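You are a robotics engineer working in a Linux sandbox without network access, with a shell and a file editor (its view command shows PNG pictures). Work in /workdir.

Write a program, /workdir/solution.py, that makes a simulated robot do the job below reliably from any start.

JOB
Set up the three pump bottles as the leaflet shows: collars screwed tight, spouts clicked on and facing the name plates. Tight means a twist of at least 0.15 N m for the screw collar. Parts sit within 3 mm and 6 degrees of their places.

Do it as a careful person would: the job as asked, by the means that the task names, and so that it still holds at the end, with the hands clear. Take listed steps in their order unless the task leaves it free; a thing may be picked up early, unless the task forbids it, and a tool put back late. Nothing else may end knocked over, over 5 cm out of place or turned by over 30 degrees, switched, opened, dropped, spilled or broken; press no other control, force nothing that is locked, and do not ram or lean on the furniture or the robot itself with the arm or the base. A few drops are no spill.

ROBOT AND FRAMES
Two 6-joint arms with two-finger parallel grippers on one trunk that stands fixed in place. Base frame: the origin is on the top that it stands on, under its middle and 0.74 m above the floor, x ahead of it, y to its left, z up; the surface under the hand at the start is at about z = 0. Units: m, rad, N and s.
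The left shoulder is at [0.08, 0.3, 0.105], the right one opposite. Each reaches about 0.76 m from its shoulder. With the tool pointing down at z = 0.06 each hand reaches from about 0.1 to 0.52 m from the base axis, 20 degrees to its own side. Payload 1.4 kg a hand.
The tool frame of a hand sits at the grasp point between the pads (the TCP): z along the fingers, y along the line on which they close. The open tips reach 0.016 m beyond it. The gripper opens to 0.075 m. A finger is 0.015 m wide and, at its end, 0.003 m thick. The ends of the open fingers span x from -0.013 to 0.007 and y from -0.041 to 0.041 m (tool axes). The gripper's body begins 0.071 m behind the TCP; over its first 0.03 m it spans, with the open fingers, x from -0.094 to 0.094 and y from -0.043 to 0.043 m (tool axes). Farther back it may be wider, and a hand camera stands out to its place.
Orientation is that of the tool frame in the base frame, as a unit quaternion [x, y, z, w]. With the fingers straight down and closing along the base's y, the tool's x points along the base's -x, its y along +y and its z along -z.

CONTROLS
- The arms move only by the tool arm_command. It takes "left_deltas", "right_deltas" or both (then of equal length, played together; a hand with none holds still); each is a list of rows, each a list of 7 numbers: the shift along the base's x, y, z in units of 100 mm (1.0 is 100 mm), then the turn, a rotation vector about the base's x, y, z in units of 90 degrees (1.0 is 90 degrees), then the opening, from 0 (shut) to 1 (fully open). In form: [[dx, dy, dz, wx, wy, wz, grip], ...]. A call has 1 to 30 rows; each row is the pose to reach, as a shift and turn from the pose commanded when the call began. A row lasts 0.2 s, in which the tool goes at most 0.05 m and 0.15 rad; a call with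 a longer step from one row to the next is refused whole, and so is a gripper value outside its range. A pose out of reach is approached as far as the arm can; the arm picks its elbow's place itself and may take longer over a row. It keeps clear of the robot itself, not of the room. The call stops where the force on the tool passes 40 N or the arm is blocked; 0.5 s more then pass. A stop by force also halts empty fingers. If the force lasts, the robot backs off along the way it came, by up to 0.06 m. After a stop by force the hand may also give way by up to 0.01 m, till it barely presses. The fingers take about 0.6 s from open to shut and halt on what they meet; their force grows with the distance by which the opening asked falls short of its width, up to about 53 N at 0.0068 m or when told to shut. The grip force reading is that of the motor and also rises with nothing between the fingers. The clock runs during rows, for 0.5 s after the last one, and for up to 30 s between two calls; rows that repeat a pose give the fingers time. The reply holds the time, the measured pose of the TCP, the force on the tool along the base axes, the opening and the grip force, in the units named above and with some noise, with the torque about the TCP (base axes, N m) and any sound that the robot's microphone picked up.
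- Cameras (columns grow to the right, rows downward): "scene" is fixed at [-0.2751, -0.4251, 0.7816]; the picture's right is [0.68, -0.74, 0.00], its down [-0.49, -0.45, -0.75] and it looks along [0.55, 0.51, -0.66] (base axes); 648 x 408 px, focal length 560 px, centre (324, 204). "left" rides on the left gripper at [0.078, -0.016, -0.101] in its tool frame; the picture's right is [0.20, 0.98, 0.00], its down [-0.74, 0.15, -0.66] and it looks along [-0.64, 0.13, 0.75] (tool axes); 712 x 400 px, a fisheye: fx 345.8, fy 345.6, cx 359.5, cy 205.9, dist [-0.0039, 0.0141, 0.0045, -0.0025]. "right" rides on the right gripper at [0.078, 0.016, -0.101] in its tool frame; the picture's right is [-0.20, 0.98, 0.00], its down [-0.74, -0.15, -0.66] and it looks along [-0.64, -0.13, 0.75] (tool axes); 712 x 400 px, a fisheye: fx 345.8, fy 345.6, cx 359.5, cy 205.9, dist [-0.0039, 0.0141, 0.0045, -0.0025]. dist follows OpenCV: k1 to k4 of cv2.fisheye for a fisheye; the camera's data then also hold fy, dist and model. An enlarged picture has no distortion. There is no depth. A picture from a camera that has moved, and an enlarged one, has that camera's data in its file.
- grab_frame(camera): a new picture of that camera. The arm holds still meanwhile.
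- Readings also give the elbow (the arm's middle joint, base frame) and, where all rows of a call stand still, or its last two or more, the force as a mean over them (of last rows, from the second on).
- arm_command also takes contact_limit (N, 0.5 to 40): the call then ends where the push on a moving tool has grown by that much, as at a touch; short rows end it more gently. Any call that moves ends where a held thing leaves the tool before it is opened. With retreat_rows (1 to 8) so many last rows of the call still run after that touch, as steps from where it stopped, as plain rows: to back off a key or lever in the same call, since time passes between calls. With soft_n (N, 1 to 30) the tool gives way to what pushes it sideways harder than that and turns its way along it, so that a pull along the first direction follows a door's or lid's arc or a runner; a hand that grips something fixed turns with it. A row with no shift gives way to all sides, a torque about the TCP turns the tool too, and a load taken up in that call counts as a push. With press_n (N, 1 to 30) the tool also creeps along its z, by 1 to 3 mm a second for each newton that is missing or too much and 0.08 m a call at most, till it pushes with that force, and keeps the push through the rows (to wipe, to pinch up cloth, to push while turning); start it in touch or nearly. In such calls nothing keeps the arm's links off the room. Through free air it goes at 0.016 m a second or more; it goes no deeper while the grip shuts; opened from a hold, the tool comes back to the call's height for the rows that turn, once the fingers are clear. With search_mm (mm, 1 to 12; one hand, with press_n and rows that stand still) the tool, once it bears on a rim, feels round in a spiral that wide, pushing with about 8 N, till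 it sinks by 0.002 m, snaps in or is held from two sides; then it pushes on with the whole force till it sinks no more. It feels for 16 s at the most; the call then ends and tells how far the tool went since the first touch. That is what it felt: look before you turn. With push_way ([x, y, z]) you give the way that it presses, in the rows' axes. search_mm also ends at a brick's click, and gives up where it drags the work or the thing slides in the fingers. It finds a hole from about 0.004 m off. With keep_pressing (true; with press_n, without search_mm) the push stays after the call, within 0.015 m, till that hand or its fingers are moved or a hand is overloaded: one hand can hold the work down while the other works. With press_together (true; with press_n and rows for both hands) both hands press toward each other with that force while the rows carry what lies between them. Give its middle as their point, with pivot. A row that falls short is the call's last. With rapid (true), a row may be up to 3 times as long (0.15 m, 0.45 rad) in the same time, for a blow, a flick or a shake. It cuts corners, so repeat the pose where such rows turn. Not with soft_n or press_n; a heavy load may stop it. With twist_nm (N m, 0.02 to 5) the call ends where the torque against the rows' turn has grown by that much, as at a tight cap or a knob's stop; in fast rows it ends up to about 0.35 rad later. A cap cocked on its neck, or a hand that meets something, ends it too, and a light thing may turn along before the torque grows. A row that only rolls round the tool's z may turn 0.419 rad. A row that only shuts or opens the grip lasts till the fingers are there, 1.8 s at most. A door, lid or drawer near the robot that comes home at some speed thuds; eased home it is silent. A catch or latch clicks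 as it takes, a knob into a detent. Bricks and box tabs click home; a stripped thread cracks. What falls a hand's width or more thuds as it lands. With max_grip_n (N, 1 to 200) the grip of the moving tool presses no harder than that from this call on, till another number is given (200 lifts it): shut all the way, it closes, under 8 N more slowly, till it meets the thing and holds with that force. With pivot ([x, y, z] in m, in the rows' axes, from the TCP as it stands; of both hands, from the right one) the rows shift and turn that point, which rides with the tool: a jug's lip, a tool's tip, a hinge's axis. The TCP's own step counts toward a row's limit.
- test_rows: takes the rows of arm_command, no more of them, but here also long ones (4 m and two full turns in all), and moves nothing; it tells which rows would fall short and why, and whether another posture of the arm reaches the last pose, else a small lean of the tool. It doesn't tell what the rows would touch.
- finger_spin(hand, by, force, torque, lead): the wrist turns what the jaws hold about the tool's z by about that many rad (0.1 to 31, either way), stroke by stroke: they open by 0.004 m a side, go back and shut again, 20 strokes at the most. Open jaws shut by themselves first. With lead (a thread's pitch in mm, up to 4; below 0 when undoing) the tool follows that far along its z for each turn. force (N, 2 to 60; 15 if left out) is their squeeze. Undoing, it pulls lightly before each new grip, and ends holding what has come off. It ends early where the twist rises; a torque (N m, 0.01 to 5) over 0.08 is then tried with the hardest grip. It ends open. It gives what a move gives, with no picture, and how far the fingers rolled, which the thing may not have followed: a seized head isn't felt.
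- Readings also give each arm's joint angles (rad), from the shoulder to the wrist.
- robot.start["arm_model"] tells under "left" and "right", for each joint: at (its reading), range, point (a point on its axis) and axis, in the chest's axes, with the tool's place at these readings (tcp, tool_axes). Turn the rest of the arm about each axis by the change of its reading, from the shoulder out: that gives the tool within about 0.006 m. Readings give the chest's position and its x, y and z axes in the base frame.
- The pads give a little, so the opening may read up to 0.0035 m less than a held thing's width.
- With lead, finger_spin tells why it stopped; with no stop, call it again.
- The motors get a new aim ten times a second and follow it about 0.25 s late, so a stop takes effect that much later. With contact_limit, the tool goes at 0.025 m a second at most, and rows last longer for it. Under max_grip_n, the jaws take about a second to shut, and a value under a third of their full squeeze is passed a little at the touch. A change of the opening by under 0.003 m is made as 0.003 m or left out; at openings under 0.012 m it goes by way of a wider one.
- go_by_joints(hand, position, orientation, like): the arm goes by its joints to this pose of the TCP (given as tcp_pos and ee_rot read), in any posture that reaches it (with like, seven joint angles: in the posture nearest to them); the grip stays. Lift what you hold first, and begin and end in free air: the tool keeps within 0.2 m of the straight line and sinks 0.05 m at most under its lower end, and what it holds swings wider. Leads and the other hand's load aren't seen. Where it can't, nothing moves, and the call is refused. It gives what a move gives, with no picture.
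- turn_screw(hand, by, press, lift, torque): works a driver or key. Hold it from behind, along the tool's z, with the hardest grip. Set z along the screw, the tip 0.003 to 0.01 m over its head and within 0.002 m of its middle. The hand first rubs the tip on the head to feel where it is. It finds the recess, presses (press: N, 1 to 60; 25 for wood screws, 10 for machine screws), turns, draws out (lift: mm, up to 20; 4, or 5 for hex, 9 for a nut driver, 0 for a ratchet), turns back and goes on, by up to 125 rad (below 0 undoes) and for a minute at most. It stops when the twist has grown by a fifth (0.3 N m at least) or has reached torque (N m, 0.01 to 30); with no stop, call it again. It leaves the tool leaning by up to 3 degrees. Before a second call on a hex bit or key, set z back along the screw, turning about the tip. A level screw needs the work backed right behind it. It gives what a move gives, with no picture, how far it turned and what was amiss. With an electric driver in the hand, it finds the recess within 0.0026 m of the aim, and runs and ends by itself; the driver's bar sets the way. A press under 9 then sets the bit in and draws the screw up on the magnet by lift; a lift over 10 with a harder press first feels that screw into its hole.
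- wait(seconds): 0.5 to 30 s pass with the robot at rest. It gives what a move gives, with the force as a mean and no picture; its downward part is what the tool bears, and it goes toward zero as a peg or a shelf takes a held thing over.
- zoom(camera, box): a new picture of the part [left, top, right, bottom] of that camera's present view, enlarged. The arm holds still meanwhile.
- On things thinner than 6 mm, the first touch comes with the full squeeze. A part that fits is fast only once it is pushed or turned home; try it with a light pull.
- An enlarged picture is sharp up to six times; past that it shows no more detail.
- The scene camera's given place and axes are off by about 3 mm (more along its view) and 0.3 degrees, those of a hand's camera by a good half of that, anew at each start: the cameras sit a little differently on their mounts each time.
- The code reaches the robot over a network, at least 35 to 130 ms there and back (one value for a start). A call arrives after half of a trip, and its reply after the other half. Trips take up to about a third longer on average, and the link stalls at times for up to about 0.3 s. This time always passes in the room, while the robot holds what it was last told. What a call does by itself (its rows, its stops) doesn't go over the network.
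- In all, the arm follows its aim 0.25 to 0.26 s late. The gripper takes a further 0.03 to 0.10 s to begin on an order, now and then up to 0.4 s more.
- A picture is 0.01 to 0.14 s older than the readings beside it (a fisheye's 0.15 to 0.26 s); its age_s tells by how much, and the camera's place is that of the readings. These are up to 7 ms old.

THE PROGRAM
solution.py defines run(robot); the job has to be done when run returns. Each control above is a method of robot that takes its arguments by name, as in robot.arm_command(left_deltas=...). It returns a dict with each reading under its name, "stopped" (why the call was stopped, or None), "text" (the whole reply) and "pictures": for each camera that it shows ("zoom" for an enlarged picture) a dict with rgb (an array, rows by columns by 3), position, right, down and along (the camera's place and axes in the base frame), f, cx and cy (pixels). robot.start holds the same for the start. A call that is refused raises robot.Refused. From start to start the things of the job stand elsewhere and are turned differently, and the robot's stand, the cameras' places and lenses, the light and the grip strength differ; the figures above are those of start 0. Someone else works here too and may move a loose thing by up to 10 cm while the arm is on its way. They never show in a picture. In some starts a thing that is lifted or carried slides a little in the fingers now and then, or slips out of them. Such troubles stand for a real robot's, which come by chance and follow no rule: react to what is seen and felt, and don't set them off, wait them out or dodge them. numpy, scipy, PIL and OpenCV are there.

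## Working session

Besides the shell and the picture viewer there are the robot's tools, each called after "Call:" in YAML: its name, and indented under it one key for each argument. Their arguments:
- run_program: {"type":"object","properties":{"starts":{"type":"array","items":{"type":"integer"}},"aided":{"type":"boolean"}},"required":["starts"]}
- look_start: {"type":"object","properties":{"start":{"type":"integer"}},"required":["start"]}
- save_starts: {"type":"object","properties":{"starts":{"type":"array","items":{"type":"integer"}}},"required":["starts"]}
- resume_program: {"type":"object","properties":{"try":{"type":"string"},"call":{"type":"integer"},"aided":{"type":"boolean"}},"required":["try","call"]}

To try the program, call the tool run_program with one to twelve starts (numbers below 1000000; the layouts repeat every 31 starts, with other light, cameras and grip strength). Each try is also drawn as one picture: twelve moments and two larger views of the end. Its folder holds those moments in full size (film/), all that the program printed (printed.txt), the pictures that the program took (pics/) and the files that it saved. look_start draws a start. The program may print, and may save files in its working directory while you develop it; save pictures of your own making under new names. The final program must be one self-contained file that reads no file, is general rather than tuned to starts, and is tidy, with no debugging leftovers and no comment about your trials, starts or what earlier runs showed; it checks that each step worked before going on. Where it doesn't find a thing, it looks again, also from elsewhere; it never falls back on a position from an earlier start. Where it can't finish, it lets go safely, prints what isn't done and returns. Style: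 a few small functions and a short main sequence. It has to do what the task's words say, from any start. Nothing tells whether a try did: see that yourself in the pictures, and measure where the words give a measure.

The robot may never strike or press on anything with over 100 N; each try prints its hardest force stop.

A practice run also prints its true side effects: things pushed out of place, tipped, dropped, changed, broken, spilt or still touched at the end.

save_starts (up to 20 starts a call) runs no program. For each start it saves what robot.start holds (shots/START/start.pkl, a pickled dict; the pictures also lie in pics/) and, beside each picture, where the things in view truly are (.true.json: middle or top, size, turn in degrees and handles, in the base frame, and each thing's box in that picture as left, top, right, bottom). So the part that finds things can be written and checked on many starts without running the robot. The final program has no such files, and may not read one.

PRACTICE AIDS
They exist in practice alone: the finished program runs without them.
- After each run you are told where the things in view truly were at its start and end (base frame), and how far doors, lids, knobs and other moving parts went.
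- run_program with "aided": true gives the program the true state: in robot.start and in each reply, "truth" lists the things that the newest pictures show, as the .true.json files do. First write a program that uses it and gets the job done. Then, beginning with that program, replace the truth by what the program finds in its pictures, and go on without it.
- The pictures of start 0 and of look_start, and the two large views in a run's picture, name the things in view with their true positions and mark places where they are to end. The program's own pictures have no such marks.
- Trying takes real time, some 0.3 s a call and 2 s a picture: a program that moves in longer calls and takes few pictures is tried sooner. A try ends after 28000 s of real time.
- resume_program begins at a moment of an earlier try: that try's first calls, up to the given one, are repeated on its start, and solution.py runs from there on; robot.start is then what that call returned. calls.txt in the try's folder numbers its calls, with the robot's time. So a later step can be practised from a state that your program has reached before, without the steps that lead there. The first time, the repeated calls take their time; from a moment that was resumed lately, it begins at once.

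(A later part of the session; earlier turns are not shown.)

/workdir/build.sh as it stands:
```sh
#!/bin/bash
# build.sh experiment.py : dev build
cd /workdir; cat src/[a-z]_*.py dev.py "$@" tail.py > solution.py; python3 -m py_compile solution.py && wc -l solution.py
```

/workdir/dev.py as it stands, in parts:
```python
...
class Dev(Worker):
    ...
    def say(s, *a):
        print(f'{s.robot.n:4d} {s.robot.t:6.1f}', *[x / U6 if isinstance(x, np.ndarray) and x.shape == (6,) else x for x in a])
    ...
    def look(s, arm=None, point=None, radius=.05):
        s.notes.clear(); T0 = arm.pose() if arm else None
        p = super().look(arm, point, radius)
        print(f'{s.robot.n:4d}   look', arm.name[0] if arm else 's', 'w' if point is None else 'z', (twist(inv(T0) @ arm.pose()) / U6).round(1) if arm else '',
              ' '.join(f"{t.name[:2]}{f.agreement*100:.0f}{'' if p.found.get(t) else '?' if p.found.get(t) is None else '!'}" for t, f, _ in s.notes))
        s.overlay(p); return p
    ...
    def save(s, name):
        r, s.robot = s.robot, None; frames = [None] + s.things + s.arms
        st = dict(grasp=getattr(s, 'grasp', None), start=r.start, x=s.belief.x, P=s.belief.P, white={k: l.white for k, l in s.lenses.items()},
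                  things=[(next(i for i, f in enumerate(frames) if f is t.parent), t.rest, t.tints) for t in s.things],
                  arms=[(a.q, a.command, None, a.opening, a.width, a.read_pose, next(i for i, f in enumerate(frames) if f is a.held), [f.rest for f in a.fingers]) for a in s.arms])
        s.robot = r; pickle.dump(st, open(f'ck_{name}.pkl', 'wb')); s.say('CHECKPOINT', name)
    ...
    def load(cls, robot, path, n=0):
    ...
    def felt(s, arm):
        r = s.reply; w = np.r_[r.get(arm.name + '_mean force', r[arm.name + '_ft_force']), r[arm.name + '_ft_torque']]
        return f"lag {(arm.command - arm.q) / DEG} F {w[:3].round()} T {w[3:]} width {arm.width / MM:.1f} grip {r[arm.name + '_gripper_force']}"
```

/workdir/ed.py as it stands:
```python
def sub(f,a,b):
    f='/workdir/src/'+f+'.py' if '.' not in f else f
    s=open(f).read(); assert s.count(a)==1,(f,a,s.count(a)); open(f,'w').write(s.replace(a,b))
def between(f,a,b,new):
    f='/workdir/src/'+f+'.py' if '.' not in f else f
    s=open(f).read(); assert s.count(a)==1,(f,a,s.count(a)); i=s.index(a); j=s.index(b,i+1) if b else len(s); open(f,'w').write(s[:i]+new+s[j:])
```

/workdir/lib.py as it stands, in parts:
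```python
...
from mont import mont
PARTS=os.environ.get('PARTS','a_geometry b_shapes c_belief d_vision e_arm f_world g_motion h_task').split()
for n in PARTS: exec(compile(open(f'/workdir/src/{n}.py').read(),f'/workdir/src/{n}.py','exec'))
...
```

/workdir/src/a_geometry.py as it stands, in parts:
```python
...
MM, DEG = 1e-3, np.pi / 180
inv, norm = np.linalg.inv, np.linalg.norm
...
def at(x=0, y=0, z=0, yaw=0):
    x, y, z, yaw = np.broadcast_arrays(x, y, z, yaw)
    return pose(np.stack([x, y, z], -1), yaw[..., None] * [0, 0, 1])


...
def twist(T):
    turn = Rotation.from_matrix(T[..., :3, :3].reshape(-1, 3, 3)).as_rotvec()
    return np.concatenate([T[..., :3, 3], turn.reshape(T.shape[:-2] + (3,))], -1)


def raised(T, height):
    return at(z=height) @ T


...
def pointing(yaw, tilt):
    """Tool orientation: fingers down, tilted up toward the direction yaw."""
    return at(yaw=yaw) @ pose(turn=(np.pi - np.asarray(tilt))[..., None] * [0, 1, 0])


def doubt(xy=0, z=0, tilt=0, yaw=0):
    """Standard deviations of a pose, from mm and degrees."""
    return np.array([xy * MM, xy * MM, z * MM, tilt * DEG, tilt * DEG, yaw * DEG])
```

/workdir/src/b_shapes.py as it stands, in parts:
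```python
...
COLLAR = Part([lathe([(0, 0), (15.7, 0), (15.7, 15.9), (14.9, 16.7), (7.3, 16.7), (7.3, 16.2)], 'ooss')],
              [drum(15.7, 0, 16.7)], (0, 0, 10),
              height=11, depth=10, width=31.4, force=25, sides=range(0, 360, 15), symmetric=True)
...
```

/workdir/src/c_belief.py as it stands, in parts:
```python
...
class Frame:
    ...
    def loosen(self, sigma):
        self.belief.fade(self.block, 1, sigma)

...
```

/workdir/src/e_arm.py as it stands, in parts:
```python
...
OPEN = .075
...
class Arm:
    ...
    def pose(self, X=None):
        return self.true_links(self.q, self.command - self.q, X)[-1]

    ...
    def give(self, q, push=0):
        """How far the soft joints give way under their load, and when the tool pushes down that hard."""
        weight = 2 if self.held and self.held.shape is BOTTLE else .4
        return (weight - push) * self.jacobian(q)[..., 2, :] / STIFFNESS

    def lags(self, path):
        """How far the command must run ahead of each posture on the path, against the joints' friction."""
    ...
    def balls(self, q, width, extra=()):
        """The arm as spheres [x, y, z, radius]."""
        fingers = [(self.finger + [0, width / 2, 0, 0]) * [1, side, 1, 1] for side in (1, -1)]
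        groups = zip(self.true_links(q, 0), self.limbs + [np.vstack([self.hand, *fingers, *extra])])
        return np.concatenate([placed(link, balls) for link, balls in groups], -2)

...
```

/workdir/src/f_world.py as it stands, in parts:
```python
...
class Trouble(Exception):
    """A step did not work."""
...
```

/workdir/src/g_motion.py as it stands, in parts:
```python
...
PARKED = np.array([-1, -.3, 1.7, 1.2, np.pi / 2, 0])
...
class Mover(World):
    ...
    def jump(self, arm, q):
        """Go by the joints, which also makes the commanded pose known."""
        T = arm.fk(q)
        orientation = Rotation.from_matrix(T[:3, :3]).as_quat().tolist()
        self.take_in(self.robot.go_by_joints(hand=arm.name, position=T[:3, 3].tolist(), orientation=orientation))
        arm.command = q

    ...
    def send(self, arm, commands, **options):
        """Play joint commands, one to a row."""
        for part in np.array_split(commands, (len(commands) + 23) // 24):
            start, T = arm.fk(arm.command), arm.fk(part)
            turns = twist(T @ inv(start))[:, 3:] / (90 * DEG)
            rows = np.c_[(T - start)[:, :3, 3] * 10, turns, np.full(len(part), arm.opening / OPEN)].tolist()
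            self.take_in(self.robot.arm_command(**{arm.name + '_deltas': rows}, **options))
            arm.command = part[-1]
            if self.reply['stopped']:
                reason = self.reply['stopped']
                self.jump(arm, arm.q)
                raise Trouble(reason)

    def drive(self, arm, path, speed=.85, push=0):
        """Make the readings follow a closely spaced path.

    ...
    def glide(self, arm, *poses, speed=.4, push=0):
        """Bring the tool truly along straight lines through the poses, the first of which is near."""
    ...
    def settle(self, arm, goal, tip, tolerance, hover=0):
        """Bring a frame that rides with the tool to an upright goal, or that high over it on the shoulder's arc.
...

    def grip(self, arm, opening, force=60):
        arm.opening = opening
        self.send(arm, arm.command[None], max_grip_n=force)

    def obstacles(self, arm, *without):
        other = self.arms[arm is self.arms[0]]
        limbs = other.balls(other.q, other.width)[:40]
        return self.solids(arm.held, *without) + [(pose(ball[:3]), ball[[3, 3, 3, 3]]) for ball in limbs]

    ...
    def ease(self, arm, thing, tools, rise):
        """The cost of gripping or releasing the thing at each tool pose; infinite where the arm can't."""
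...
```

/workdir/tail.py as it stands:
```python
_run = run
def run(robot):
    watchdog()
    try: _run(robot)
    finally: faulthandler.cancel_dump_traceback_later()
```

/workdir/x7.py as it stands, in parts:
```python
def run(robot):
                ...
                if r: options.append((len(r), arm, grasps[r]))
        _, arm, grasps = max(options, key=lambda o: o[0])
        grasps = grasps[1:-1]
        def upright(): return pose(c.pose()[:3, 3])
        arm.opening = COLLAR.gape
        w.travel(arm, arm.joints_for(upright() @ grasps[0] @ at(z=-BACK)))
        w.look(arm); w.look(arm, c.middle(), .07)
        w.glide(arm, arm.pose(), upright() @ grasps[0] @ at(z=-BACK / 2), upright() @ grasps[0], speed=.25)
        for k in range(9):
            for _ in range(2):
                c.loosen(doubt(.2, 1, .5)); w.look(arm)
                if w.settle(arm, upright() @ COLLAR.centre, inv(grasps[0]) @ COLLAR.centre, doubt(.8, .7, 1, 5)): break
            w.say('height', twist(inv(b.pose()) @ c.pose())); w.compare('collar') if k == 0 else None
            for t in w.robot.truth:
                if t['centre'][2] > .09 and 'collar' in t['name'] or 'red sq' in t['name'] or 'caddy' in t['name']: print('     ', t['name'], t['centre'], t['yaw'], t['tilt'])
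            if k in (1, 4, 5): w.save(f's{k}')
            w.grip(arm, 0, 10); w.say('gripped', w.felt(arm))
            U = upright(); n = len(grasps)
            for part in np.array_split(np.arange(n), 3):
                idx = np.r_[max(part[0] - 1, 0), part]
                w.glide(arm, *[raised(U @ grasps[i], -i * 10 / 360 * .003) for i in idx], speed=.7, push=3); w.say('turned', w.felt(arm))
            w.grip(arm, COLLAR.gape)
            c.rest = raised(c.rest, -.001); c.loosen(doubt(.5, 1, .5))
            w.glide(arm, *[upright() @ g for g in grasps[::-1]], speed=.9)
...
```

Call:
resume_program:
  try: "runs/015_start7"
  call: 275
  aided: true

```text
start 7: the program ran to its end; ended at 584 s after 87 calls; force stops 0; side effects: none; picture: runs/016_start7/film.png
truly, at the start (base frame, m): blue square bottle middle [0.175, -0.174, 0.052], turned 12.0 degrees; white pump middle [0.42, 0.214, 0.072], turned 93.0 degrees; blue name plate middle [0.361, 0.139, 0.024], turned -87.0 degrees; cream square bottle middle [0.451, -0.023, 0.052], turned 163.0 degrees; white pump middle [0.358, 0.211, 0.072], turned 93.0 degrees; cream name plate middle [0.299, 0.136, 0.024], turned -87.0 degrees; red square bottle middle [0.289, -0.33, 0.052], turned 94.0 degrees; white pump middle [0.296, 0.208, 0.072], turned 93.0 degrees; red name plate middle [0.423, 0.142, 0.024], turned -87.0 degrees; screw collar middle [0.131, -0.015, 0.008], turned 103.0 degrees; pump spout middle [0.158, 0.184, 0.011], turned 120.0 degrees; screw collar middle [0.127, 0.062, 0.008], turned -85.0 degrees; pump spout middle [0.235, -0.08, 0.011], turned 124.0 degrees; screw collar middle [0.487, 0.118, 0.008], turned -75.0 degrees; pump spout middle [0.352, -0.238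, 0.011], turned 23.0 degrees; medium hair roller middle [0.363, 0.311, 0.031], turned 90.0 degrees
truly, at the end (base frame, m): blue square bottle middle [0.353, 0.034, 0.06], turned -90.0 degrees; white pump middle [0.354, -0.115, 0.086], turned -22.0 degrees; blue name plate middle [0.362, 0.139, 0.024], turned -87.0 degrees; cream square bottle middle [0.353, -0.04, 0.06], turned -179.0 degrees; white pump middle [0.353, -0.041, 0.086], turned 76.0 degrees; cream name plate middle [0.3, 0.136, 0.024], turned -87.0 degrees; red square bottle middle [0.355, -0.115, 0.06], turned -180.0 degrees; white pump middle [0.353, 0.035, 0.086], turned 107.0 degrees; red name plate middle [0.423, 0.142, 0.024], turned -87.0 degrees; screw collar middle [0.131, -0.015, 0.008], turned 103.0 degrees; pump spout middle [0.158, 0.184, 0.011], turned 120.0 degrees; screw collar middle [0.355, -0.115, 0.112], turned -17.0 degrees; pump spout middle [0.235, -0.08, 0.011], turned 124.0 degrees; screw collar middle [0.487, 0.118, 0.008], turned -75.0 degrees; pump spout middle [0.352, -0.238, 0.011], turned 23.0 degrees; bottle caddy middle [0.34, -0.04, 0.017], turned -90.0 degrees
4, 0.0, -2.96, -0.52, -10.24, 0.0]
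 357   look l w [-0.2  0.7 -0.4  0.1  0.  -0.1] tr75 fi85 fi95 tr100 ra93 bo54 bo91 bo98 pu76 pu56 pu62 co63 co82 na94
 357  574.6 settle [ 8.3  -4.98 39.29  4.86 -9.93  9.3 ] [-3.18, 1.45, 2.53, 0.0, -11.71, 0.0]
 358  577.0 settle [ 7.94 -4.43  0.6   4.56 -9.8   9.35] [-3.03, -1.74, -0.0, 1.62, -11.27, 0.0]
 359  578.7 settle [-0.89 10.37 -3.47  8.13 -8.18  8.94] [-3.17, -0.0, -3.79, 0.0, -10.58, 1.44]
   [360 arm_command] left hand out of reach, approached as far as the arm can: row 3 (row 3: joint 4 at its end (1 is at the shoulder); short by 0.012 m and 0.035 rad)
 360  580.1 settle [-164.07  401.64  -24.39 -624.27  261.78  732.87] [0.0, 0.0, 0.0, 0.0, 0.0, 0.0]
 360  580.1 height [   0.77    0.01   97.04    0.56    0.86 -104.99]
      red square bottle [0.355, -0.114, 0.06] -180.0 0
      screw collar [0.355, -0.114, 0.112] -17.0 0
      bottle caddy [0.34, -0.04, 0.017] -90.0 0
 360  580.1 CHECKPOINT s4
 361  583.9 gripped lag [-519.35 -525.12 -499.27 -524.73 -527.63 -517.28] F [-1.  4. -1.] T [-0.31 -0.13 -0.11] width 0.0 grip 13.8
Traceback (most recent call last):
  File "solution.py", line 1249, in run
    w.glide(arm, *[raised(U @ grasps[i], -i * 10 / 360 * .003) for i in idx], speed=.7, push=3); w.say('turned', w.felt(arm))
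    ~~~~~~~^^^^^^^^^^^^^^^^^^^^^^^^^^^^^^^^^^^^^^^^^^^^^^^^^^^^^^^^^^^^^^^^^^^^^^^^^^^^^^^^^^^^
  File "solution.py", line 885, in glide
    self.drive(arm, np.vstack([np.linspace(arm.q, path[0], 8), path]), speed, push)
    ~~~~~~~~~~^^^^^^^^^^^^^^^^^^^^^^^^^^^^^^^^^^^^^^^^^^^^^^^^^^^^^^^^^^^^^^^^^^^^^
  File "solution.py", line 876, in drive
    self.send(arm, np.vstack([commands[1:]] + [commands[-1]] * 3))
    ~~~~~~~~~^^^^^^^^^^^^^^^^^^^^^^^^^^^^^^^^^^^^^^^^^^^^^^^^^^^^^
  File "solution.py", line 858, in send
    self.take_in(self.robot.arm_command(**{arm.name + '_deltas': rows}, **options))
                 ~~~~~~~~~~~~~~~~~~~~~~^^^^^^^^^^^^^^^^^^^^^^^^^^^^^^^^^^^^^^^^^^^
  File "solution.py", line 1160, in call
    watchdog(1500 if s.first else 300); s.first = False; s.n += 1; r = getattr(s.r, name)(**k); watchdog(); s.t = r.get('time', s.t)
                                                                       ~~~~~~~~~~~~~~~~~~^^^^^
Refused: row 1 steps farther than a row can; nothing moved
```

```bash
cd /workdir && cat runs/016_start7/printed.txt | cut -c1-200 | head -150
```

```text
left 0 0
left 10 0
left 20 0
left 30 11
right 0 0
right 10 0
right 20 0
right 30 0
 277   look l w [-3.   2.3  2.3 -0.2 -0.  -0.1] tr75 fi82 fi93 tr97 ra98 bo98 bo98 bo94 pu83 pu57 pu75 co68 co69 na95 na92 na67
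 278   look l z [ 0.4 -0.1 -0.1  0.  -0.   0.1] fi100 fi90 tr100 bo80 bo88 pu52 pu78 co79
 280   look l w [ 0.8 -1.1 -0.6  0.2  0.1  0.3] tr79 fi88 fi84 tr91 ra100 bo100 bo87 bo87 pu77 pu54 pu57 co53 co93 sp77 na92
 280  427.5 settle [-2.59 -1.38  5.02 -0.1   0.28 -0.55] [0.0, -0.0, 1.26, -1.02, 0.94, 0.0]
 281  429.9 settle [-0.91 -1.08 -1.75 -0.27 -0.45 -0.2 ] [0.0, 0.0, -0.36, 0.39, 0.4, 0.0]
 282  431.5 settle [ 0.67 -0.12 -0.89  0.04 -0.92 -0.02] [0.0, 0.0, 0.0, 0.0, 0.0, 0.0]
 283   look l w [ 0.2 -0.   0.1  0.1  0.   0.1] tr80 fi91 fi92 tr94 ra95 bo98 bo96 bo95 pu85 pu64 pu60 co56 co87 sp75 na87
 283  431.5 settle [ 0.69 -0.07 -1.13  0.02 -0.92 -0.13] [0.0, 0.0, 0.0, 0.0, 0.0, 0.0]
 283  431.5 height [   0.07    0.35   99.07   -0.02    0.65 -105.  ]
      true screw collar [131. -15.   8.] [0.0, 0.017] yaw 103.0 tilt 0 | est [130.56 -11.87  -0.08   0.02   0.    -5.04]
      true screw collar [ 353. -116.  115.] [0.107, 0.123] yaw -102.0 tilt 0 | est [ 352.17 -114.08  106.42   -0.15    0.55  -15.05]
      true screw collar [487. 118.   8.] [0.0, 0.017] yaw -75.0 tilt 0 | est [487.45 119.32  -0.03  -0.01  -0.01   2.18]
      red square bottle [0.353, -0.116, 0.06] 180.0 0
      screw collar [0.353, -0.116, 0.115] -102.0 0
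      bottle caddy [0.34, -0.04, 0.017] -90.0 0
 284  434.4 gripped lag [-0.27  1.07 -1.28  0.87  0.73 -0.52] F [-4.  8. -3.] T [-0.05  0.01  0.05] width 30.7 grip 12.5
 285  436.8 turned lag [-0.24 -0.07  1.17  1.17 -0.94 -0.53] F [  4. -10.   7.] T [ 0.16 -0.03  0.12] width 30.7 grip 12.5
 286  439.6 turned lag [-0.33 -0.12  1.3   1.19 -0.89 -0.78] F [ 1. -3.  2.] T [-0.03 -0.06  0.13] width 30.7 grip 12.5
 287  442.4 turned lag [-0.23  1.97 -1.08  2.82 -0.53 -0.84] F [-7.  8. -0.] T [ 0.02 -0.06  0.14] width 30.7 grip 12.3
   [288 arm_command] left hand out of reach, approached as far as the arm can: row 1 (row 1: the arm can't take that pose from this posture; short by 0.0 m and 0.07 rad)
 290   look l w [-2.1  2.1  1.6 -0.   0.   0.2] tr83 fi88 fi92 tr90 ra96 bo100 bo91 bo93 pu86 pu60 pu65 co50 co90 sp98 na87
 290  447.6 settle [ 5.27  0.9   4.53  1.39 -3.31  0.28] [0.0, 0.0, 0.59, 0.0, -1.83, 0.0]
 291  450.2 settle [ 2.93  6.05 -3.41  2.41 -3.14  0.59] [0.0, 0.0, -0.96, 0.0, -1.82, 0.87]
 292  451.8 settle [ 5.38  1.65  2.8   1.55 -3.41  2.07] [0.0, -0.0, -0.0, 0.42, -2.09, 0.0]
 293  453.4 settle [ 5.42  1.81  2.9   1.78 -3.42  2.13] [0.0, 0.0, -0.0, 0.39, -2.15, 0.0]
 294  455.0 settle [ 3.64  5.39  0.39  2.35 -3.26  2.13] [0.0, 0.0, 0.0, -0.52, -1.83, 0.97]
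 295  456.6 settle [ 4.27  5.69  0.84  2.01 -3.42  3.53] [0.0, 0.0, 0.0, -0.61, -2.24, 0.0]
 297   look l w [-1.  -0.1 -0.1 -0.  -0.1 -0.1] tr82 fi88 fi98 tr91 ra94 bo98 bo91 bo96 pu78 pu64 pu70 co45? co91 na97
 297  458.2 settle [ 5.95  3.65  3.72  1.72 -3.69  3.62] [0.0, -0.0, 0.29, 0.0, -2.37, 0.92]
 298  460.6 settle [ 7.49  0.46  4.31  0.54 -3.98  5.22] [0.0, -0.0, 0.28, 0.7, -2.44, 0.0]
 299  462.2 settle [ 3.38  7.32  0.41  1.88 -3.22  4.99] [0.0, 0.0, 0.0, -1.05, -2.2, 0.0]
 300  463.8 settle [ 4.17  5.46  0.52  1.64 -3.54  5.16] [0.0, 0.0, -0.25, -0.34, -2.26, 0.0]
 301  465.4 settle [ 6.92  1.22  5.38  0.79 -3.92  5.25] [0.0, -0.0, 0.6, 0.0, -2.62, -1.46]
 302  467.0 settle [ 6.13  3.02  2.33  1.3  -3.87  4.69] [0.0, 0.0, 0.0, 0.0, -2.65, -1.28]
 303  468.6 height [   0.1     1.06   98.82    0.06    0.66 -105.  ]
      red square bottle [0.353, -0.116, 0.06] 180.0 0
      screw collar [0.353, -0.116, 0.114] 179.0 0
      bottle caddy [0.34, -0.04, 0.017] -90.0 0
 303  468.6 CHECKPOINT s1
 304  471.3 gripped lag [-0.97 -0.13  1.52 -1.11 -3.51 -1.32] F [-1.  1.  1.] T [0.07 0.09 0.05] width 31.0 grip 11.8
 305  473.9 turned lag [-1.2   1.02 -1.18  4.45 -5.14 -0.99] F [ 4. -9.  7.] T [0.08 0.08 0.11] width 30.7 grip 11.4
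 306  476.7 turned lag [-0.96  2.82 -4.2   7.51 -3.05 -0.98] F [ 5. -9.  6.] T [0.07 0.13 0.14] width 30.7 grip 11.3
 307  479.5 turned lag [-0.51  5.9  -8.3  10.27 -0.68 -1.46] F [-7.  7. -0.] T [-0.06 -0.02  0.1 ] width 30.7 grip 11.6
   [308 arm_command] left hand out of reach, approached as far as the arm can: row 1 (row 1: the arm can't take that pose from this posture; short by 0.0 m and 0.07 rad)
 310   look l w [-1.7  1.3  1.1 -0.1 -0.1  0.1] tr80 fi88 fi96 tr91 ra92 bo98 bo82 bo91 pu84 pu58 pu68 co88 sp100 na95
 310  484.7 settle [ 4.67  0.63  5.15  3.55 -6.73  1.07] [-1.35, 0.0, 0.0, 0.6, -5.35, 1.5]
 311  487.2 settle [ 5.05 -0.19  6.17  3.01 -7.66  3.  ] [-1.55, 0.0, 0.0, 0.61, -6.2, 0.0]
 312  488.8 settle [ 4.38  0.47  6.36  3.63 -7.91  3.03] [-1.68, 0.0, -0.0, 0.38, -6.48, 0.16]
 313  490.4 settle [ 4.19 -0.8   5.64  3.07 -7.93  4.12] [-1.54, -0.0, 0.0, 0.59, -5.83, 0.0]
 314  492.0 settle [ 3.29  1.57  5.93  3.99 -8.47  4.21] [-1.69, -0.0, 0.0, 0.0, -6.35, 0.26]
 315  493.6 settle [ 2.72  2.82  5.74  3.69 -8.38  5.45] [-1.7, 0.0, 0.0, -0.38, -6.38, 0.0]
 317   look l w [-0.7  0.2 -0.3  0.  -0.  -0.1] tr81 fi88 fi96 tr91 ra94 bo100 bo93 bo89 pu86 pu63 pu65 co88 na83
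 317  495.2 settle [ 5.49 -0.62  7.75  3.52 -8.68  5.62] [-1.79, 0.0, 0.0, 0.69, -7.1, 0.0]
 318  497.6 settle [ 3.21  2.72  7.01  4.21 -8.32  5.86] [-1.82, 0.0, 0.0, 0.0, -6.76, 1.46]
 319  499.2 settle [ 0.55  5.15  5.5   3.4  -7.79  8.34] [-1.81, 0.0, 0.0, -1.16, -6.34, 0.0]
 320  500.8 settle [ 2.05  2.94  6.1   3.33 -8.    8.51] [-1.79, 0.0, 0.0, -0.52, -6.47, 0.0]
 321  502.4 settle [ 2.27  3.23  6.33  3.46 -8.1   8.53] [-1.8, 0.0, 0.0, -0.56, -6.63, 0.0]
 322  503.9 settle [ 2.16  3.05  6.12  3.41 -8.11  8.65] [-1.77, -0.0, 0.0, -0.54, -6.48, 0.0]
 323  505.5 height [  -0.03    0.97   97.93    0.06    0.53 -105.  ]
      red square bottle [0.353, -0.116, 0.06] -180.0 0
      screw collar [0.353, -0.116, 0.113] 95.0 0
      bottle caddy [0.34, -0.04, 0.017] -90.0 0
 324  507.7 gripped lag [-2.3  -1.25  2.28 -1.82 -7.54 -1.32] F [-1.  5. -1.] T [ 0.1   0.14 -0.04] width 31.3 grip 12.3
 325  510.5 turned lag [-2.91  3.37 -4.99  7.28 -9.67 -0.62] F [ 2. -6.  6.] T [0.01 0.01 0.15] width 31.0 grip 10.7
 326  513.5 turned lag [ -1.86   6.42 -10.06  12.63  -5.84  -1.05] F [ 3. -7.  7.] T [0.09 0.15 0.1 ] width 30.7 grip 10.9
 327  516.5 turned lag [ -0.35  10.62 -16.16  17.16  -1.13  -1.87] F [-7.  8.  0.] T [-0.05  0.03  0.13] width 31.0 grip 11.1
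   [328 arm_command] left hand out of reach, approached as far as the arm can: row 1 (row 1: the arm can't take that pose from this posture; short by 0.0 m and 0.07 rad)
 330   look l w [-1.1  1.2  0.7 -0.  -0.1  0.2] tr79 fi88 fi95 tr91 ra92 bo100 bo93 bo92 pu85 pu53 pu59 co86 sp100 na95
 330  522.5 settle [  3.8    0.33   6.25   5.5  -10.09   1.5 ] [-3.53, -1.05, 0.0, 0.32, -12.08, 0.0]
 331  525.0 settle [  4.54   0.49  10.48   5.67 -10.     1.69] [-2.49, 0.0, 0.0, 0.57, -8.89, 1.6]
 332  526.6 settle [  3.69   1.25  20.09   6.08 -11.     4.58] [-3.83, -0.0, 0.69, -0.58, -13.17, 0.0]
 333  528.2 settle [  5.04   2.26  18.99   5.83 -11.04   5.04] [-3.57, 0.27, 0.0, 0.0, -12.99, 0.0]
 334  529.8 settle [  3.85   1.78   5.03   5.42 -10.64   5.08] [-3.5, -1.29, 0.0, 0.0, -12.28, 0.0]
 335  531.4 settle [  3.79   1.56   4.92   5.44 -10.73   5.07] [-3.56, -1.33, 0.0, 0.0, -12.41, 0.0]
 337   look l w [ 0.4 -0.6 -0.8  0.1  0.  -0. ] tr79 fi88 fi94 tr98 ra91 bo91 bo89 bo85 pu83 pu54 pu62 co97 na95
 337  533.0 settle [  2.83   1.25   6.76   5.54 -10.6    5.27] [-2.81, -0.0, -0.85, 0.0, -9.62, 0.0]
 338  535.5 settle [  9.89  -6.54  25.55   5.33 -12.43   5.68] [-3.84, -0.0, 0.91, 1.83, -14.46, 0.0]
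 339  537.1 settle [  1.72   4.91  19.18   7.14 -10.04   5.2 ] [-3.69, -0.0, 0.93, -1.89, -12.56, 0.0]
 340  538.7 settle [  2.78   4.17  15.06   6.54 -10.25   5.33] [-3.55, -0.0, 0.0, -0.84, -12.4, 0.0]
 341  540.3 settle [  2.97   4.18  14.95   6.53 -10.26   5.33] [-3.51, 0.0, 0.0, -0.81, -12.33, 0.0]
 342  541.9 settle [  2.98   4.17  15.2    6.67 -10.26   5.36] [-3.55, -0.0, 0.0, -0.82, -12.46, 0.0]
 343  543.5 height [  -0.01    0.01   97.04    0.2     0.75 -105.  ]
      red square bottle [0.354, -0.116, 0.06] 180.0 0
      screw collar [0.354, -0.116, 0.113] 5.0 0
      bottle caddy [0.34, -0.04, 0.017] -90.0 0
 344  549.1 gripped lag [ -4.1   -2.56   1.14  -0.87 -13.17  -2.04] F [ 1. -4.  1.] T [ 0.17 -0.04  0.01] width 21.4 grip 6.5
 345  552.1 turned lag [ -4.62   5.22  -7.32  10.33 -13.92  -1.17] F [-1. -5.  7.] T [0.09 0.05 0.15] width 20.5 grip 12.1
 346  555.6 turned lag [ -2.74   9.68 -15.53  21.27  -7.85  -0.42] F [ 2. -6.  7.] T [0.04 0.19 0.02] width 5.9 grip 44.3
 347  559.0 turned lag [ -0.78  14.66 -23.1   27.4   -0.11  -3.19] F [-6.  5.  0.] T [-0.11  0.12  0.12] width 6.2 grip 12.9
 350   look l w [-0.8  0.2  0.5 -0.2 -0.2  0.1] tr74 fi88 fi96 tr87 ra96 bo65 bo91 bo89 pu85 pu59 pu70 co86 sp100 na96
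 350  564.2 settle [  4.27  -0.95   5.25   5.55 -10.22   2.14] [-3.6, -1.22, -0.0, 0.64, -12.25, 0.0]
 351  566.6 settle [  5.08   0.81   6.45   5.87 -10.1    2.25] [-3.45, 0.0, -1.96, 1.97, -12.24, 0.4]
 352  568.2 settle [ 4.48 -0.12 20.35  5.6  -9.47  4.15] [-3.34, -0.0, 1.39, -0.67, -11.57, 0.0]
 353  569.8 settle [ 2.3   3.03 14.01  5.93 -9.2   4.13] [-3.16, 0.17, -0.0, 0.0, -10.39, 2.63]
 354  571.4 settle [ 3.62 -2.25 -1.89  3.56 -9.39  8.33] [-3.12, -1.77, 0.0, 0.73, -10.3, 0.0]
 355  573.0 settle [-2.56  9.76 -1.81  6.05 -8.49  9.  ] [-3.24, 0.0, -2.96, -0.52, -10.24, 0.0]
 357   look l w [-0.2  0.7 -0.4  0.1  0.  -0.1] tr75 fi85 fi95 tr100 ra93 bo54 bo91 bo98 pu76 pu56 pu62 co63 co82 na94
 357  574.6 settle [ 8.3  -4.98 39.29  4.86 -9.93  9.3 ] [-3.18, 1.45, 2.53, 0.0, -11.71, 0.0]
 358  577.0 settle [ 7.94 -4.43  0.6   4.56 -9.8   9.35] [-3.03, -1.74, -0.0, 1.62, -11.27, 0.0]
 359  578.7 settle [-0.89 10.37 -3.47  8.13 -8.18  8.94] [-3.17, -0.0, -3.79, 0.0, -10.58, 1.44]
   [360 arm_command] left hand out of reach, approached as far as the arm can: row 3 (row 3: joint 4 at its end (1 is at the shoulder); short by 0.012 m and 0.035 rad)
 360  580.1 settle [-164.07  401.64  -24.39 -624.27  261.78  732.87] [0.0, 0.0, 0.0, 0.0, 0.0, 0.0]
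 360  580.1 height [   0.77    0.01   97.04    0.56    0.86 -104.99]
      red square bottle [0.355, -0.114, 0.06] -180.0 0
      screw collar [0.355, -0.114, 0.112] -17.0 0
      bottle caddy [0.34, -0.04, 0.017] -90.0 0
 360  580.1 CHECKPOINT s4
 361  583.9 gripped lag [-519.35 -525.12 -499.27 -524.73 -527.63 -517.28] F [-1.  4. -1.] T [-0.31 -0.13 -0.11] width 0.0 grip 13.8
Traceback (most recent call last):
  File "solution.py", line 1249, in run
    w.glide(arm, *[raised(U @ grasps[i], -i * 10 / 360 * .003) for i in idx], speed=.7, push=3); w.say('turned', w.felt(arm))
    ~~~~~~~^^^^^^^^^^^^^^^^^^^^^^^^^^^^^^^^^^^^^^^^^^^^^^^^^^^^^^^^^^^^^^^^^^^^^^^^^^^^^^^^^^^^
  File "solution.py", line 885, in glide
    self.drive(arm, np.vstack([np.linspace(arm.q, path[0], 8), path]), speed, push)
    ~~~~~~~~~~^^^^^^^^^^^^^^^^^^^^^^^^^^^^^^^^^^^^^^^^^^^^^^^^^^^^^^^^^^^^^^^^^^^^^
  File "solution.py", line 876, in drive
    self.send(arm, np.vstack([commands[1:]] + [commands[-1]] * 3))
    ~~~~~~~~~^^^^^^^^^^^^^^^^^^^^^^^^^^^^^^^^^^^^^^^^^^^^^^^^^^^^^
  File "solution.py", line 858, in send
    self.take_in(self.robot.arm_command(**{arm.name + '_deltas': rows}, **options))
                 ~~~~~~~~~~~~~~~~~~~~~~^^^^^^^^^^^^^^^^^^^^^^^^^^^^^^^^^^^^^^^^^^^
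  File "solution.py", line 1160, in call
    watchdog(1500 if s.first else 300); s.first = False; s.n += 1; r = getattr(s.r, name)(**k); watchdog(); s.t = r.get('time', s.t)
                                                                       ~~~~~~~~~~~~~~~~~~^^^^^
Refused: row 1 steps farther than a row can; nothing moved
```

View /workdir/runs/016_start7/film.png

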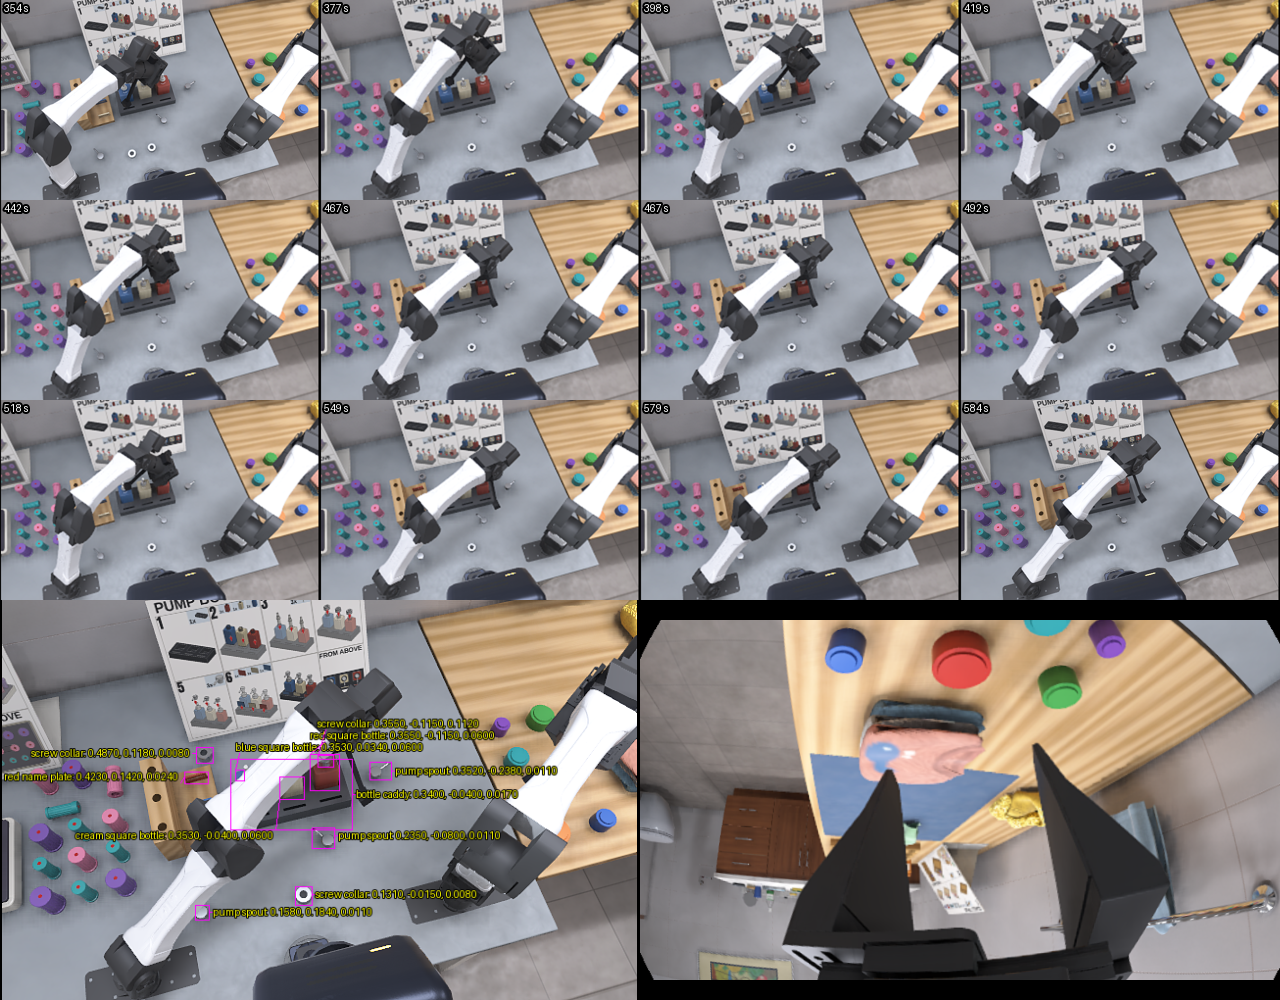

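```bash
cd /workdir && cat > /tmp/e.py <<'EOF'
from ed import *
sub('g_motion', """                raise Trouble(reason)
""", """                raise Trouble(reason)
            if 'out of reach' in self.reply['text']:
                self.jump(arm, arm.q)
""")
sub('g_motion', """        other = self.arms[arm is self.arms[0]]
        limbs = other.balls(other.q, other.width)[:40]
""", """        limbs = self.arms[arm is self.arms[0]].balls(PARKED, OPEN)[:40]
""")
sub('g_motion', """    def grip(self, arm, opening, force=60):
        arm.opening = opening
""", """    def relax(self, arm):
        \"\"\"Stop pressing on anything.\"\"\"
        command = arm.q + arm.lags(arm.q[None])[0] + arm.give(arm.q)
        if norm(command - arm.command) > .5 * DEG:
            self.send(arm, np.linspace(arm.command, command, 5)[1:])

    def grip(self, arm, opening, force=60):
        self.relax(arm)
        arm.opening = opening
""")
EOF
python3 /tmp/e.py; sed -i 's/if k in (1, 4, 5): w.save/if k in (2, 3, 4): w.save/; s/for k in range(9):/for k in range(6):/' x7.py; ./build.sh x7.py
```

```text
1267 solution.py
```

Call:
resume_program:
  try: "runs/015_start7"
  call: 275
  aided: true

```text
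start 7: the program ran to its end; ended at 556 s after 57 calls; force stops 0; side effects: none; picture: runs/017_start7/film.png
truly, at the start (base frame, m): blue square bottle middle [0.175, -0.174, 0.052], turned 12.0 degrees; white pump middle [0.42, 0.214, 0.072], turned 93.0 degrees; blue name plate middle [0.361, 0.139, 0.024], turned -87.0 degrees; cream square bottle middle [0.451, -0.023, 0.052], turned 163.0 degrees; white pump middle [0.358, 0.211, 0.072], turned 93.0 degrees; cream name plate middle [0.299, 0.136, 0.024], turned -87.0 degrees; red square bottle middle [0.289, -0.33, 0.052], turned 94.0 degrees; white pump middle [0.296, 0.208, 0.072], turned 93.0 degrees; red name plate middle [0.423, 0.142, 0.024], turned -87.0 degrees; screw collar middle [0.131, -0.015, 0.008], turned 103.0 degrees; pump spout middle [0.158, 0.184, 0.011], turned 120.0 degrees; screw collar middle [0.127, 0.062, 0.008], turned -85.0 degrees; pump spout middle [0.235, -0.08, 0.011], turned 124.0 degrees; screw collar middle [0.487, 0.118, 0.008], turned -75.0 degrees; pump spout middle [0.352, -0.238, 0.011], turned 23.0 degrees; medium hair roller middle [0.363, 0.311, 0.031], turned 90.0 degrees
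truly, at the end (base frame, m): blue square bottle middle [0.353, 0.034, 0.06], turned -90.0 degrees; white pump middle [0.353, -0.115, 0.086], turned 28.0 degrees; blue name plate middle [0.362, 0.139, 0.024], turned -87.0 degrees; cream square bottle middle [0.353, -0.04, 0.06], turned -179.0 degrees; white pump middle [0.353, -0.041, 0.086], turned 76.0 degrees; cream name plate middle [0.3, 0.136, 0.024], turned -87.0 degrees; red square bottle middle [0.354, -0.115, 0.06], turned 178.0 degrees; white pump middle [0.353, 0.035, 0.086], turned 107.0 degrees; red name plate middle [0.423, 0.142, 0.024], turned -87.0 degrees; screw collar middle [0.131, -0.015, 0.008], turned 103.0 degrees; pump spout middle [0.158, 0.184, 0.011], turned 120.0 degrees; screw collar middle [0.354, -0.115, 0.109], turned -92.0 degrees; pump spout middle [0.235, -0.08, 0.011], turned 124.0 degrees; screw collar middle [0.487, 0.118, 0.008], turned -75.0 degrees; pump spout middle [0.352, -0.238, 0.011], turned 23.0 degrees; bottle caddy middle [0.34, -0.04, 0.017], turned -90.0 degrees
.99]
      red square bottle [0.353, -0.116, 0.06] 179.0 0
      screw collar [0.353, -0.116, 0.112] -99.0 0
      bottle caddy [0.34, -0.04, 0.017] -90.0 0
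 308  496.3 CHECKPOINT s3
 309  499.7 gripped lag [-0.22  0.68 -0.83  0.47 -0.5  -0.28] F [-4. -0. -1.] T [-0.01 -0.1  -0.06] width 31.3 grip 11.9
 310  502.8 turned lag [ 0.36 -0.17  1.23  0.18  1.01  0.99] F [5. 1. 5.] T [-0.06  0.07  0.12] width 31.3 grip 11.7
 311  505.7 turned lag [ 0.3   1.29 -0.26  1.47  1.02  1.04] F [-3. -4.  0.] T [ 0.01 -0.03  0.13] width 31.3 grip 11.6
 312  508.8 turned lag [ 0.25  1.56 -0.6   1.64  0.84  0.88] F [-5. -5. -0.] T [0.05 0.03 0.1 ] width 31.3 grip 11.4
 316   look r w [ 0.   0.   0.3 -0.  -0.1  0. ] tr85 fi95 fi88 tr98 ra89 bo85 bo100 bo97 pu83 pu80 pu58 co90 co93 sp87 sp89 na83
 316  515.9 settle [-1.13 -0.53 -0.52  0.14 -0.18 -0.15] [0.0, 0.0, 0.0, 0.0, 0.0, 0.0]
 316  515.9 height [  -0.49   -0.65   95.49   -0.53    1.77 -104.98]
      red square bottle [0.354, -0.115, 0.06] 178.0 0
      screw collar [0.354, -0.115, 0.111] 141.0 0
      bottle caddy [0.34, -0.04, 0.017] -90.0 0
 316  515.9 CHECKPOINT s4
 318  520.3 gripped lag [-0.33  0.79 -0.97  0.58 -0.67 -0.42] F [-5. -1. -2.] T [-0.06 -0.06 -0.01] width 31.6 grip 6.9
 319  523.3 turned lag [ 0.34 -0.54  1.54 -0.28  0.92  0.74] F [6. 2. 5.] T [-0.05  0.07  0.09] width 31.6 grip 5.9
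 320  526.9 turned lag [ 0.26  1.37 -0.51  1.35  0.93  0.54] F [-4. -4.  0.] T [ 0.06 -0.04  0.17] width 31.3 grip 10.7
 321  529.9 turned lag [ 0.21  1.53 -0.78  1.61  1.08  0.79] F [-5. -5.  0.] T [0.06 0.03 0.11] width 31.3 grip 10.4
 325   look r w [-0.   0.1  0.5  0.  -0.   0. ] tr86 fi97 fi88 tr98 ra83 bo87 bo100 bo97 pu84 pu76 pu63 co87 co93 sp87 sp85 na85
 325  537.0 settle [-0.83  0.01 -0.    0.23 -0.15  0.01] [0.0, 0.0, 0.0, 0.0, 0.0, 0.0]
 325  537.0 height [  -0.37   -0.61   94.61   -0.37    1.7  -104.98]
      red square bottle [0.354, -0.115, 0.06] 178.0 0
      screw collar [0.354, -0.115, 0.11] 24.0 0
      bottle caddy [0.34, -0.04, 0.017] -90.0 0
 326  540.0 gripped lag [-0.27  0.72 -0.74  0.37 -0.61 -0.31] F [-7. -2. -3.] T [-0.03 -0.08  0.  ] width 31.3 grip 6.2
 327  543.1 turned lag [ 0.28 -0.17  1.26  0.16  0.85  0.96] F [5. 1. 4.] T [0.01 0.09 0.15] width 31.3 grip 6.4
 328  546.1 turned lag [ 0.29  1.66 -0.63  1.61  1.02  0.82] F [-5. -5. -0.] T [ 0.08 -0.04  0.14] width 31.0 grip 10.2
 329  549.1 turned lag [ 0.32  1.42 -0.43  1.36  1.1   0.8 ] F [-5. -6. -0.] T [0.06 0.   0.1 ] width 31.0 grip 9.4
```

```bash
cd /workdir && cat runs/017_start7/printed.txt | cut -c1-170 | grep -v caddy | head -52
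```

```text
left 0 0
left 10 0
left 20 0
left 30 11
right 0 0
right 10 14
right 20 15
right 30 15
 280   look r w [-0.6 -0.5  0.2 -0.1  0.  -0. ] tr83 fi93 fi88 tr99 ra94 bo100 bo100 bo96 pu82 pu77 pu80 co87 co91 sp88 sp86 na70
 281   look r z [-0.1  0.   0.5 -0.  -0.   0. ] fi82 fi100 tr95 ra96 bo100 bo100 bo98 pu90 pu80 pu74 co90 sp100 na92
 283   look r w [-0.1 -0.   0.3 -0.1 -0.  -0.1] tr86 fi94 fi88 tr100 ra91 bo100 bo100 bo97 pu85 pu82 pu71 co91 co93 sp91 sp81 na66
 283  436.8 settle [ 0.05 -0.27  0.49  0.19  0.08 -0.12] [0.0, 0.0, 0.0, 0.0, 0.0, 0.0]
 283  436.8 height [   0.22   -0.27   98.73   -0.55    1.07 -104.99]
      true screw collar [131. -15.   8.] [0.0, 0.017] yaw 103.0 tilt 0 | est [130.42 -11.82  -0.09   0.01  -0.    -5.25]
      true screw collar [ 353. -116.  115.] [0.107, 0.123] yaw -102.0 tilt 0 | est [ 352.44 -113.9   106.18   -0.78    0.26  -15.07]
      red square bottle [0.353, -0.116, 0.06] 180.0 0
      screw collar [0.353, -0.116, 0.115] -102.0 0
 284  439.8 gripped lag [ 0.33  0.78  0.75 -0.67  0.59  0.54] F [ 1. -1.  4.] T [-0.02  0.1   0.04] width 31.3 grip 14.1
 285  442.9 turned lag [ 0.45 -0.34  1.35  0.06  0.98  1.07] F [7. 2. 5.] T [-0.08  0.05  0.12] width 31.3 grip 13.6
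 286  445.9 turned lag [ 0.27  1.42 -0.5   1.44  0.47  0.54] F [-5. -5.  0.] T [0.09 0.01 0.12] width 31.3 grip 13.7
 287  448.9 turned lag [ 0.3   1.65 -0.78  1.52  0.5   0.57] F [-5. -6. -0.] T [0.07 0.   0.1 ] width 31.3 grip 13.5
 291   look r w [ 0.  -0.1  0.2 -0.1 -0.1 -0. ] tr86 fi94 fi88 tr99 ra89 bo98 bo97 bo97 pu80 pu72 pu62 co94 co94 sp91 sp84 na79
 291  456.0 settle [-1.31 -0.19 -0.32 -0.36 -0.05 -0.15] [0.0, 0.0, 0.0, 0.0, 0.0, 0.0]
 291  456.0 height [  -0.39   -0.24   98.08   -0.63    1.52 -104.99]
      red square bottle [0.353, -0.116, 0.06] 180.0 0
      screw collar [0.353, -0.116, 0.114] 138.0 0
 293  460.4 gripped lag [-0.31  0.81 -1.01  0.42 -0.53 -0.24] F [-6. -2. -2.] T [-0.03 -0.11 -0.01] width 31.6 grip 6.7
 294  463.4 turned lag [ 0.4  -0.19  1.2   0.12  0.93  0.95] F [6. 2. 5.] T [-0.05  0.05  0.1 ] width 31.6 grip 6.9
 295  466.4 turned lag [ 0.21  1.2  -0.24  1.21  0.57  0.55] F [-4. -5.  0.] T [0.12 0.02 0.12] width 31.6 grip 6.3
 296  469.4 turned lag [ 0.39  1.66 -0.87  1.75  0.94  0.9 ] F [-5. -5. -0.] T [0.03 0.04 0.13] width 31.6 grip 6.4
 300   look r w [-0.1 -0.1  0.4  0.   0.   0. ] tr87 fi94 fi89 tr99 ra86 bo98 bo100 bo97 pu83 pu78 pu59 co94 co93 sp91 sp90 na85
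 300  476.6 settle [-1.01 -0.2   0.11 -0.27  0.12  0.07] [0.0, 0.0, 0.0, 0.0, 0.0, 0.0]
 300  476.6 height [  -0.52   -0.29   97.21   -0.56    1.67 -104.99]
      red square bottle [0.353, -0.116, 0.06] 180.0 0
      screw collar [0.353, -0.116, 0.113] 20.0 0
 300  476.6 CHECKPOINT s2
 301  480.1 gripped lag [-0.32  0.92 -0.98  0.46 -0.75 -0.36] F [-6. -1. -2.] T [-0.04 -0.07 -0.04] width 31.3 grip 12.2
 302  483.1 turned lag [ 0.34 -0.13  1.29  0.07  0.82  0.76] F [5. 1. 5.] T [-0.02  0.07  0.12] width 31.3 grip 11.4
 303  486.2 turned lag [ 0.34  1.69 -0.69  1.68  0.89  0.88] F [-5. -4.  0.] T [0.01 0.03 0.14] width 31.3 grip 11.8
 304  489.1 turned lag [ 0.4   1.25 -0.1   0.98  1.05  0.83] F [-5. -5.  0.] T [ 0.08 -0.07  0.09] width 31.3 grip 12.3
 308   look r w [-0.1  0.3  0.3 -0.  -0.   0. ] tr88 fi96 fi89 tr98 ra85 bo98 bo100 bo97 pu82 pu82 pu76 co94 co94 sp89 sp84 na81
 308  496.3 settle [-0.37  0.01 -0.24  0.06  0.19  0.04] [0.0, 0.0, 0.0, 0.0, 0.0, 0.0]
 308  496.3 height [  -0.52   -0.39   96.21   -0.62    1.72 -104.99]
      red square bottle [0.353, -0.116, 0.06] 179.0 0
      screw collar [0.353, -0.116, 0.112] -99.0 0
 308  496.3 CHECKPOINT s3
 309  499.7 gripped lag [-0.22  0.68 -0.83  0.47 -0.5  -0.28] F [-4. -0. -1.] T [-0.01 -0.1  -0.06] width 31.3 grip 11.9
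 310  502.8 turned lag [ 0.36 -0.17  1.23  0.18  1.01  0.99] F [5. 1. 5.] T [-0.06  0.07  0.12] width 31.3 grip 11.7
 311  505.7 turned lag [ 0.3   1.29 -0.26  1.47  1.02  1.04] F [-3. -4.  0.] T [ 0.01 -0.03  0.13] width 31.3 grip 11.6
 312  508.8 turned lag [ 0.25  1.56 -0.6   1.64  0.84  0.88] F [-5. -5. -0.] T [0.05 0.03 0.1 ] width 31.3 grip 11.4
 316   look r w [ 0.   0.   0.3 -0.  -0.1  0. ] tr85 fi95 fi88 tr98 ra89 bo85 bo100 bo97 pu83 pu80 pu58 co90 co93 sp87 sp89 na83
 316  515.9 settle [-1.13 -0.53 -0.52  0.14 -0.18 -0.15] [0.0, 0.0, 0.0, 0.0, 0.0, 0.0]
```

```bash
cd /workdir && cat > x7.py <<'EOF'
def run(robot):
    w = Dev.load(robot, '/workdir/runs/017_start7/ck_s4.pkl', 316)
    try:
        c = next(c for c in w.collars if c.parent is not None); b = c.parent.parent
        yaws = np.arange(720, 0, -10) * DEG; arm = w.arms[1]
        grasps = COLLAR.centre @ pointing(yaws, 20 * DEG) @ at(z=-.008)
        ok = np.isfinite(w.ease(arm, c, pose(c.pose()[:3, 3]) @ grasps, .002))
        grasps = grasps[max([list(g) for k, g in itertools.groupby(range(len(ok)), lambda i: ok[i]) if k], key=len)][1:-1]
        def upright(): return pose(c.pose()[:3, 3])
        forces = [10, 10, 10, 10, 10, 10, 20, 35, 60]; tight = 0
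        for k in range(10):
            for _ in range(2):
                c.loosen(doubt(.2, 1, .5)); w.look(arm)
                if w.settle(arm, upright() @ COLLAR.centre, inv(grasps[0]) @ COLLAR.centre, doubt(.8, .7, 1, 5)): break
            w.say('height', twist(inv(b.pose()) @ c.pose()))
            print('     ', [(t['name'][:6], t['centre'], t['yaw']) for t in w.robot.truth if t['centre'][2] > .09 and 'collar' in t['name'] or 'red sq' in t['name'] or 'caddy' in t['name']])
            if k in (3, 4): w.save(f's{k}')
            w.grip(arm, 0, [10, 10, 20, 35, 60, 60][tight]); w.say('gripped', w.felt(arm))
            U = upright(); n = len(grasps); hit = 0
            for part in np.array_split(np.arange(n), 6 if k > 2 else 1):
                idx = np.r_[max(part[0] - 1, 0), part]
                w.glide(arm, *[raised(U @ grasps[i], -i * 10 / 360 * .0027) for i in idx], speed=.8, push=2); w.say('turned', w.felt(arm))
                hit += (arm.command - arm.q)[5] > 1.5 * DEG
                if hit > 1: break
            tight += hit > 0
            if tight > 4: break
            w.grip(arm, COLLAR.gape)
            c.rest = raised(c.rest, -.0009 * (not tight)); c.loosen(doubt(.5, 1, .5))
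            w.glide(arm, *[upright() @ g for g in grasps[idx[-1]::-1]], speed=.9)
    except Exception:
        traceback.print_exc(file=sys.stdout)
EOF
./build.sh x7.py
```

```text
1259 solution.py
```

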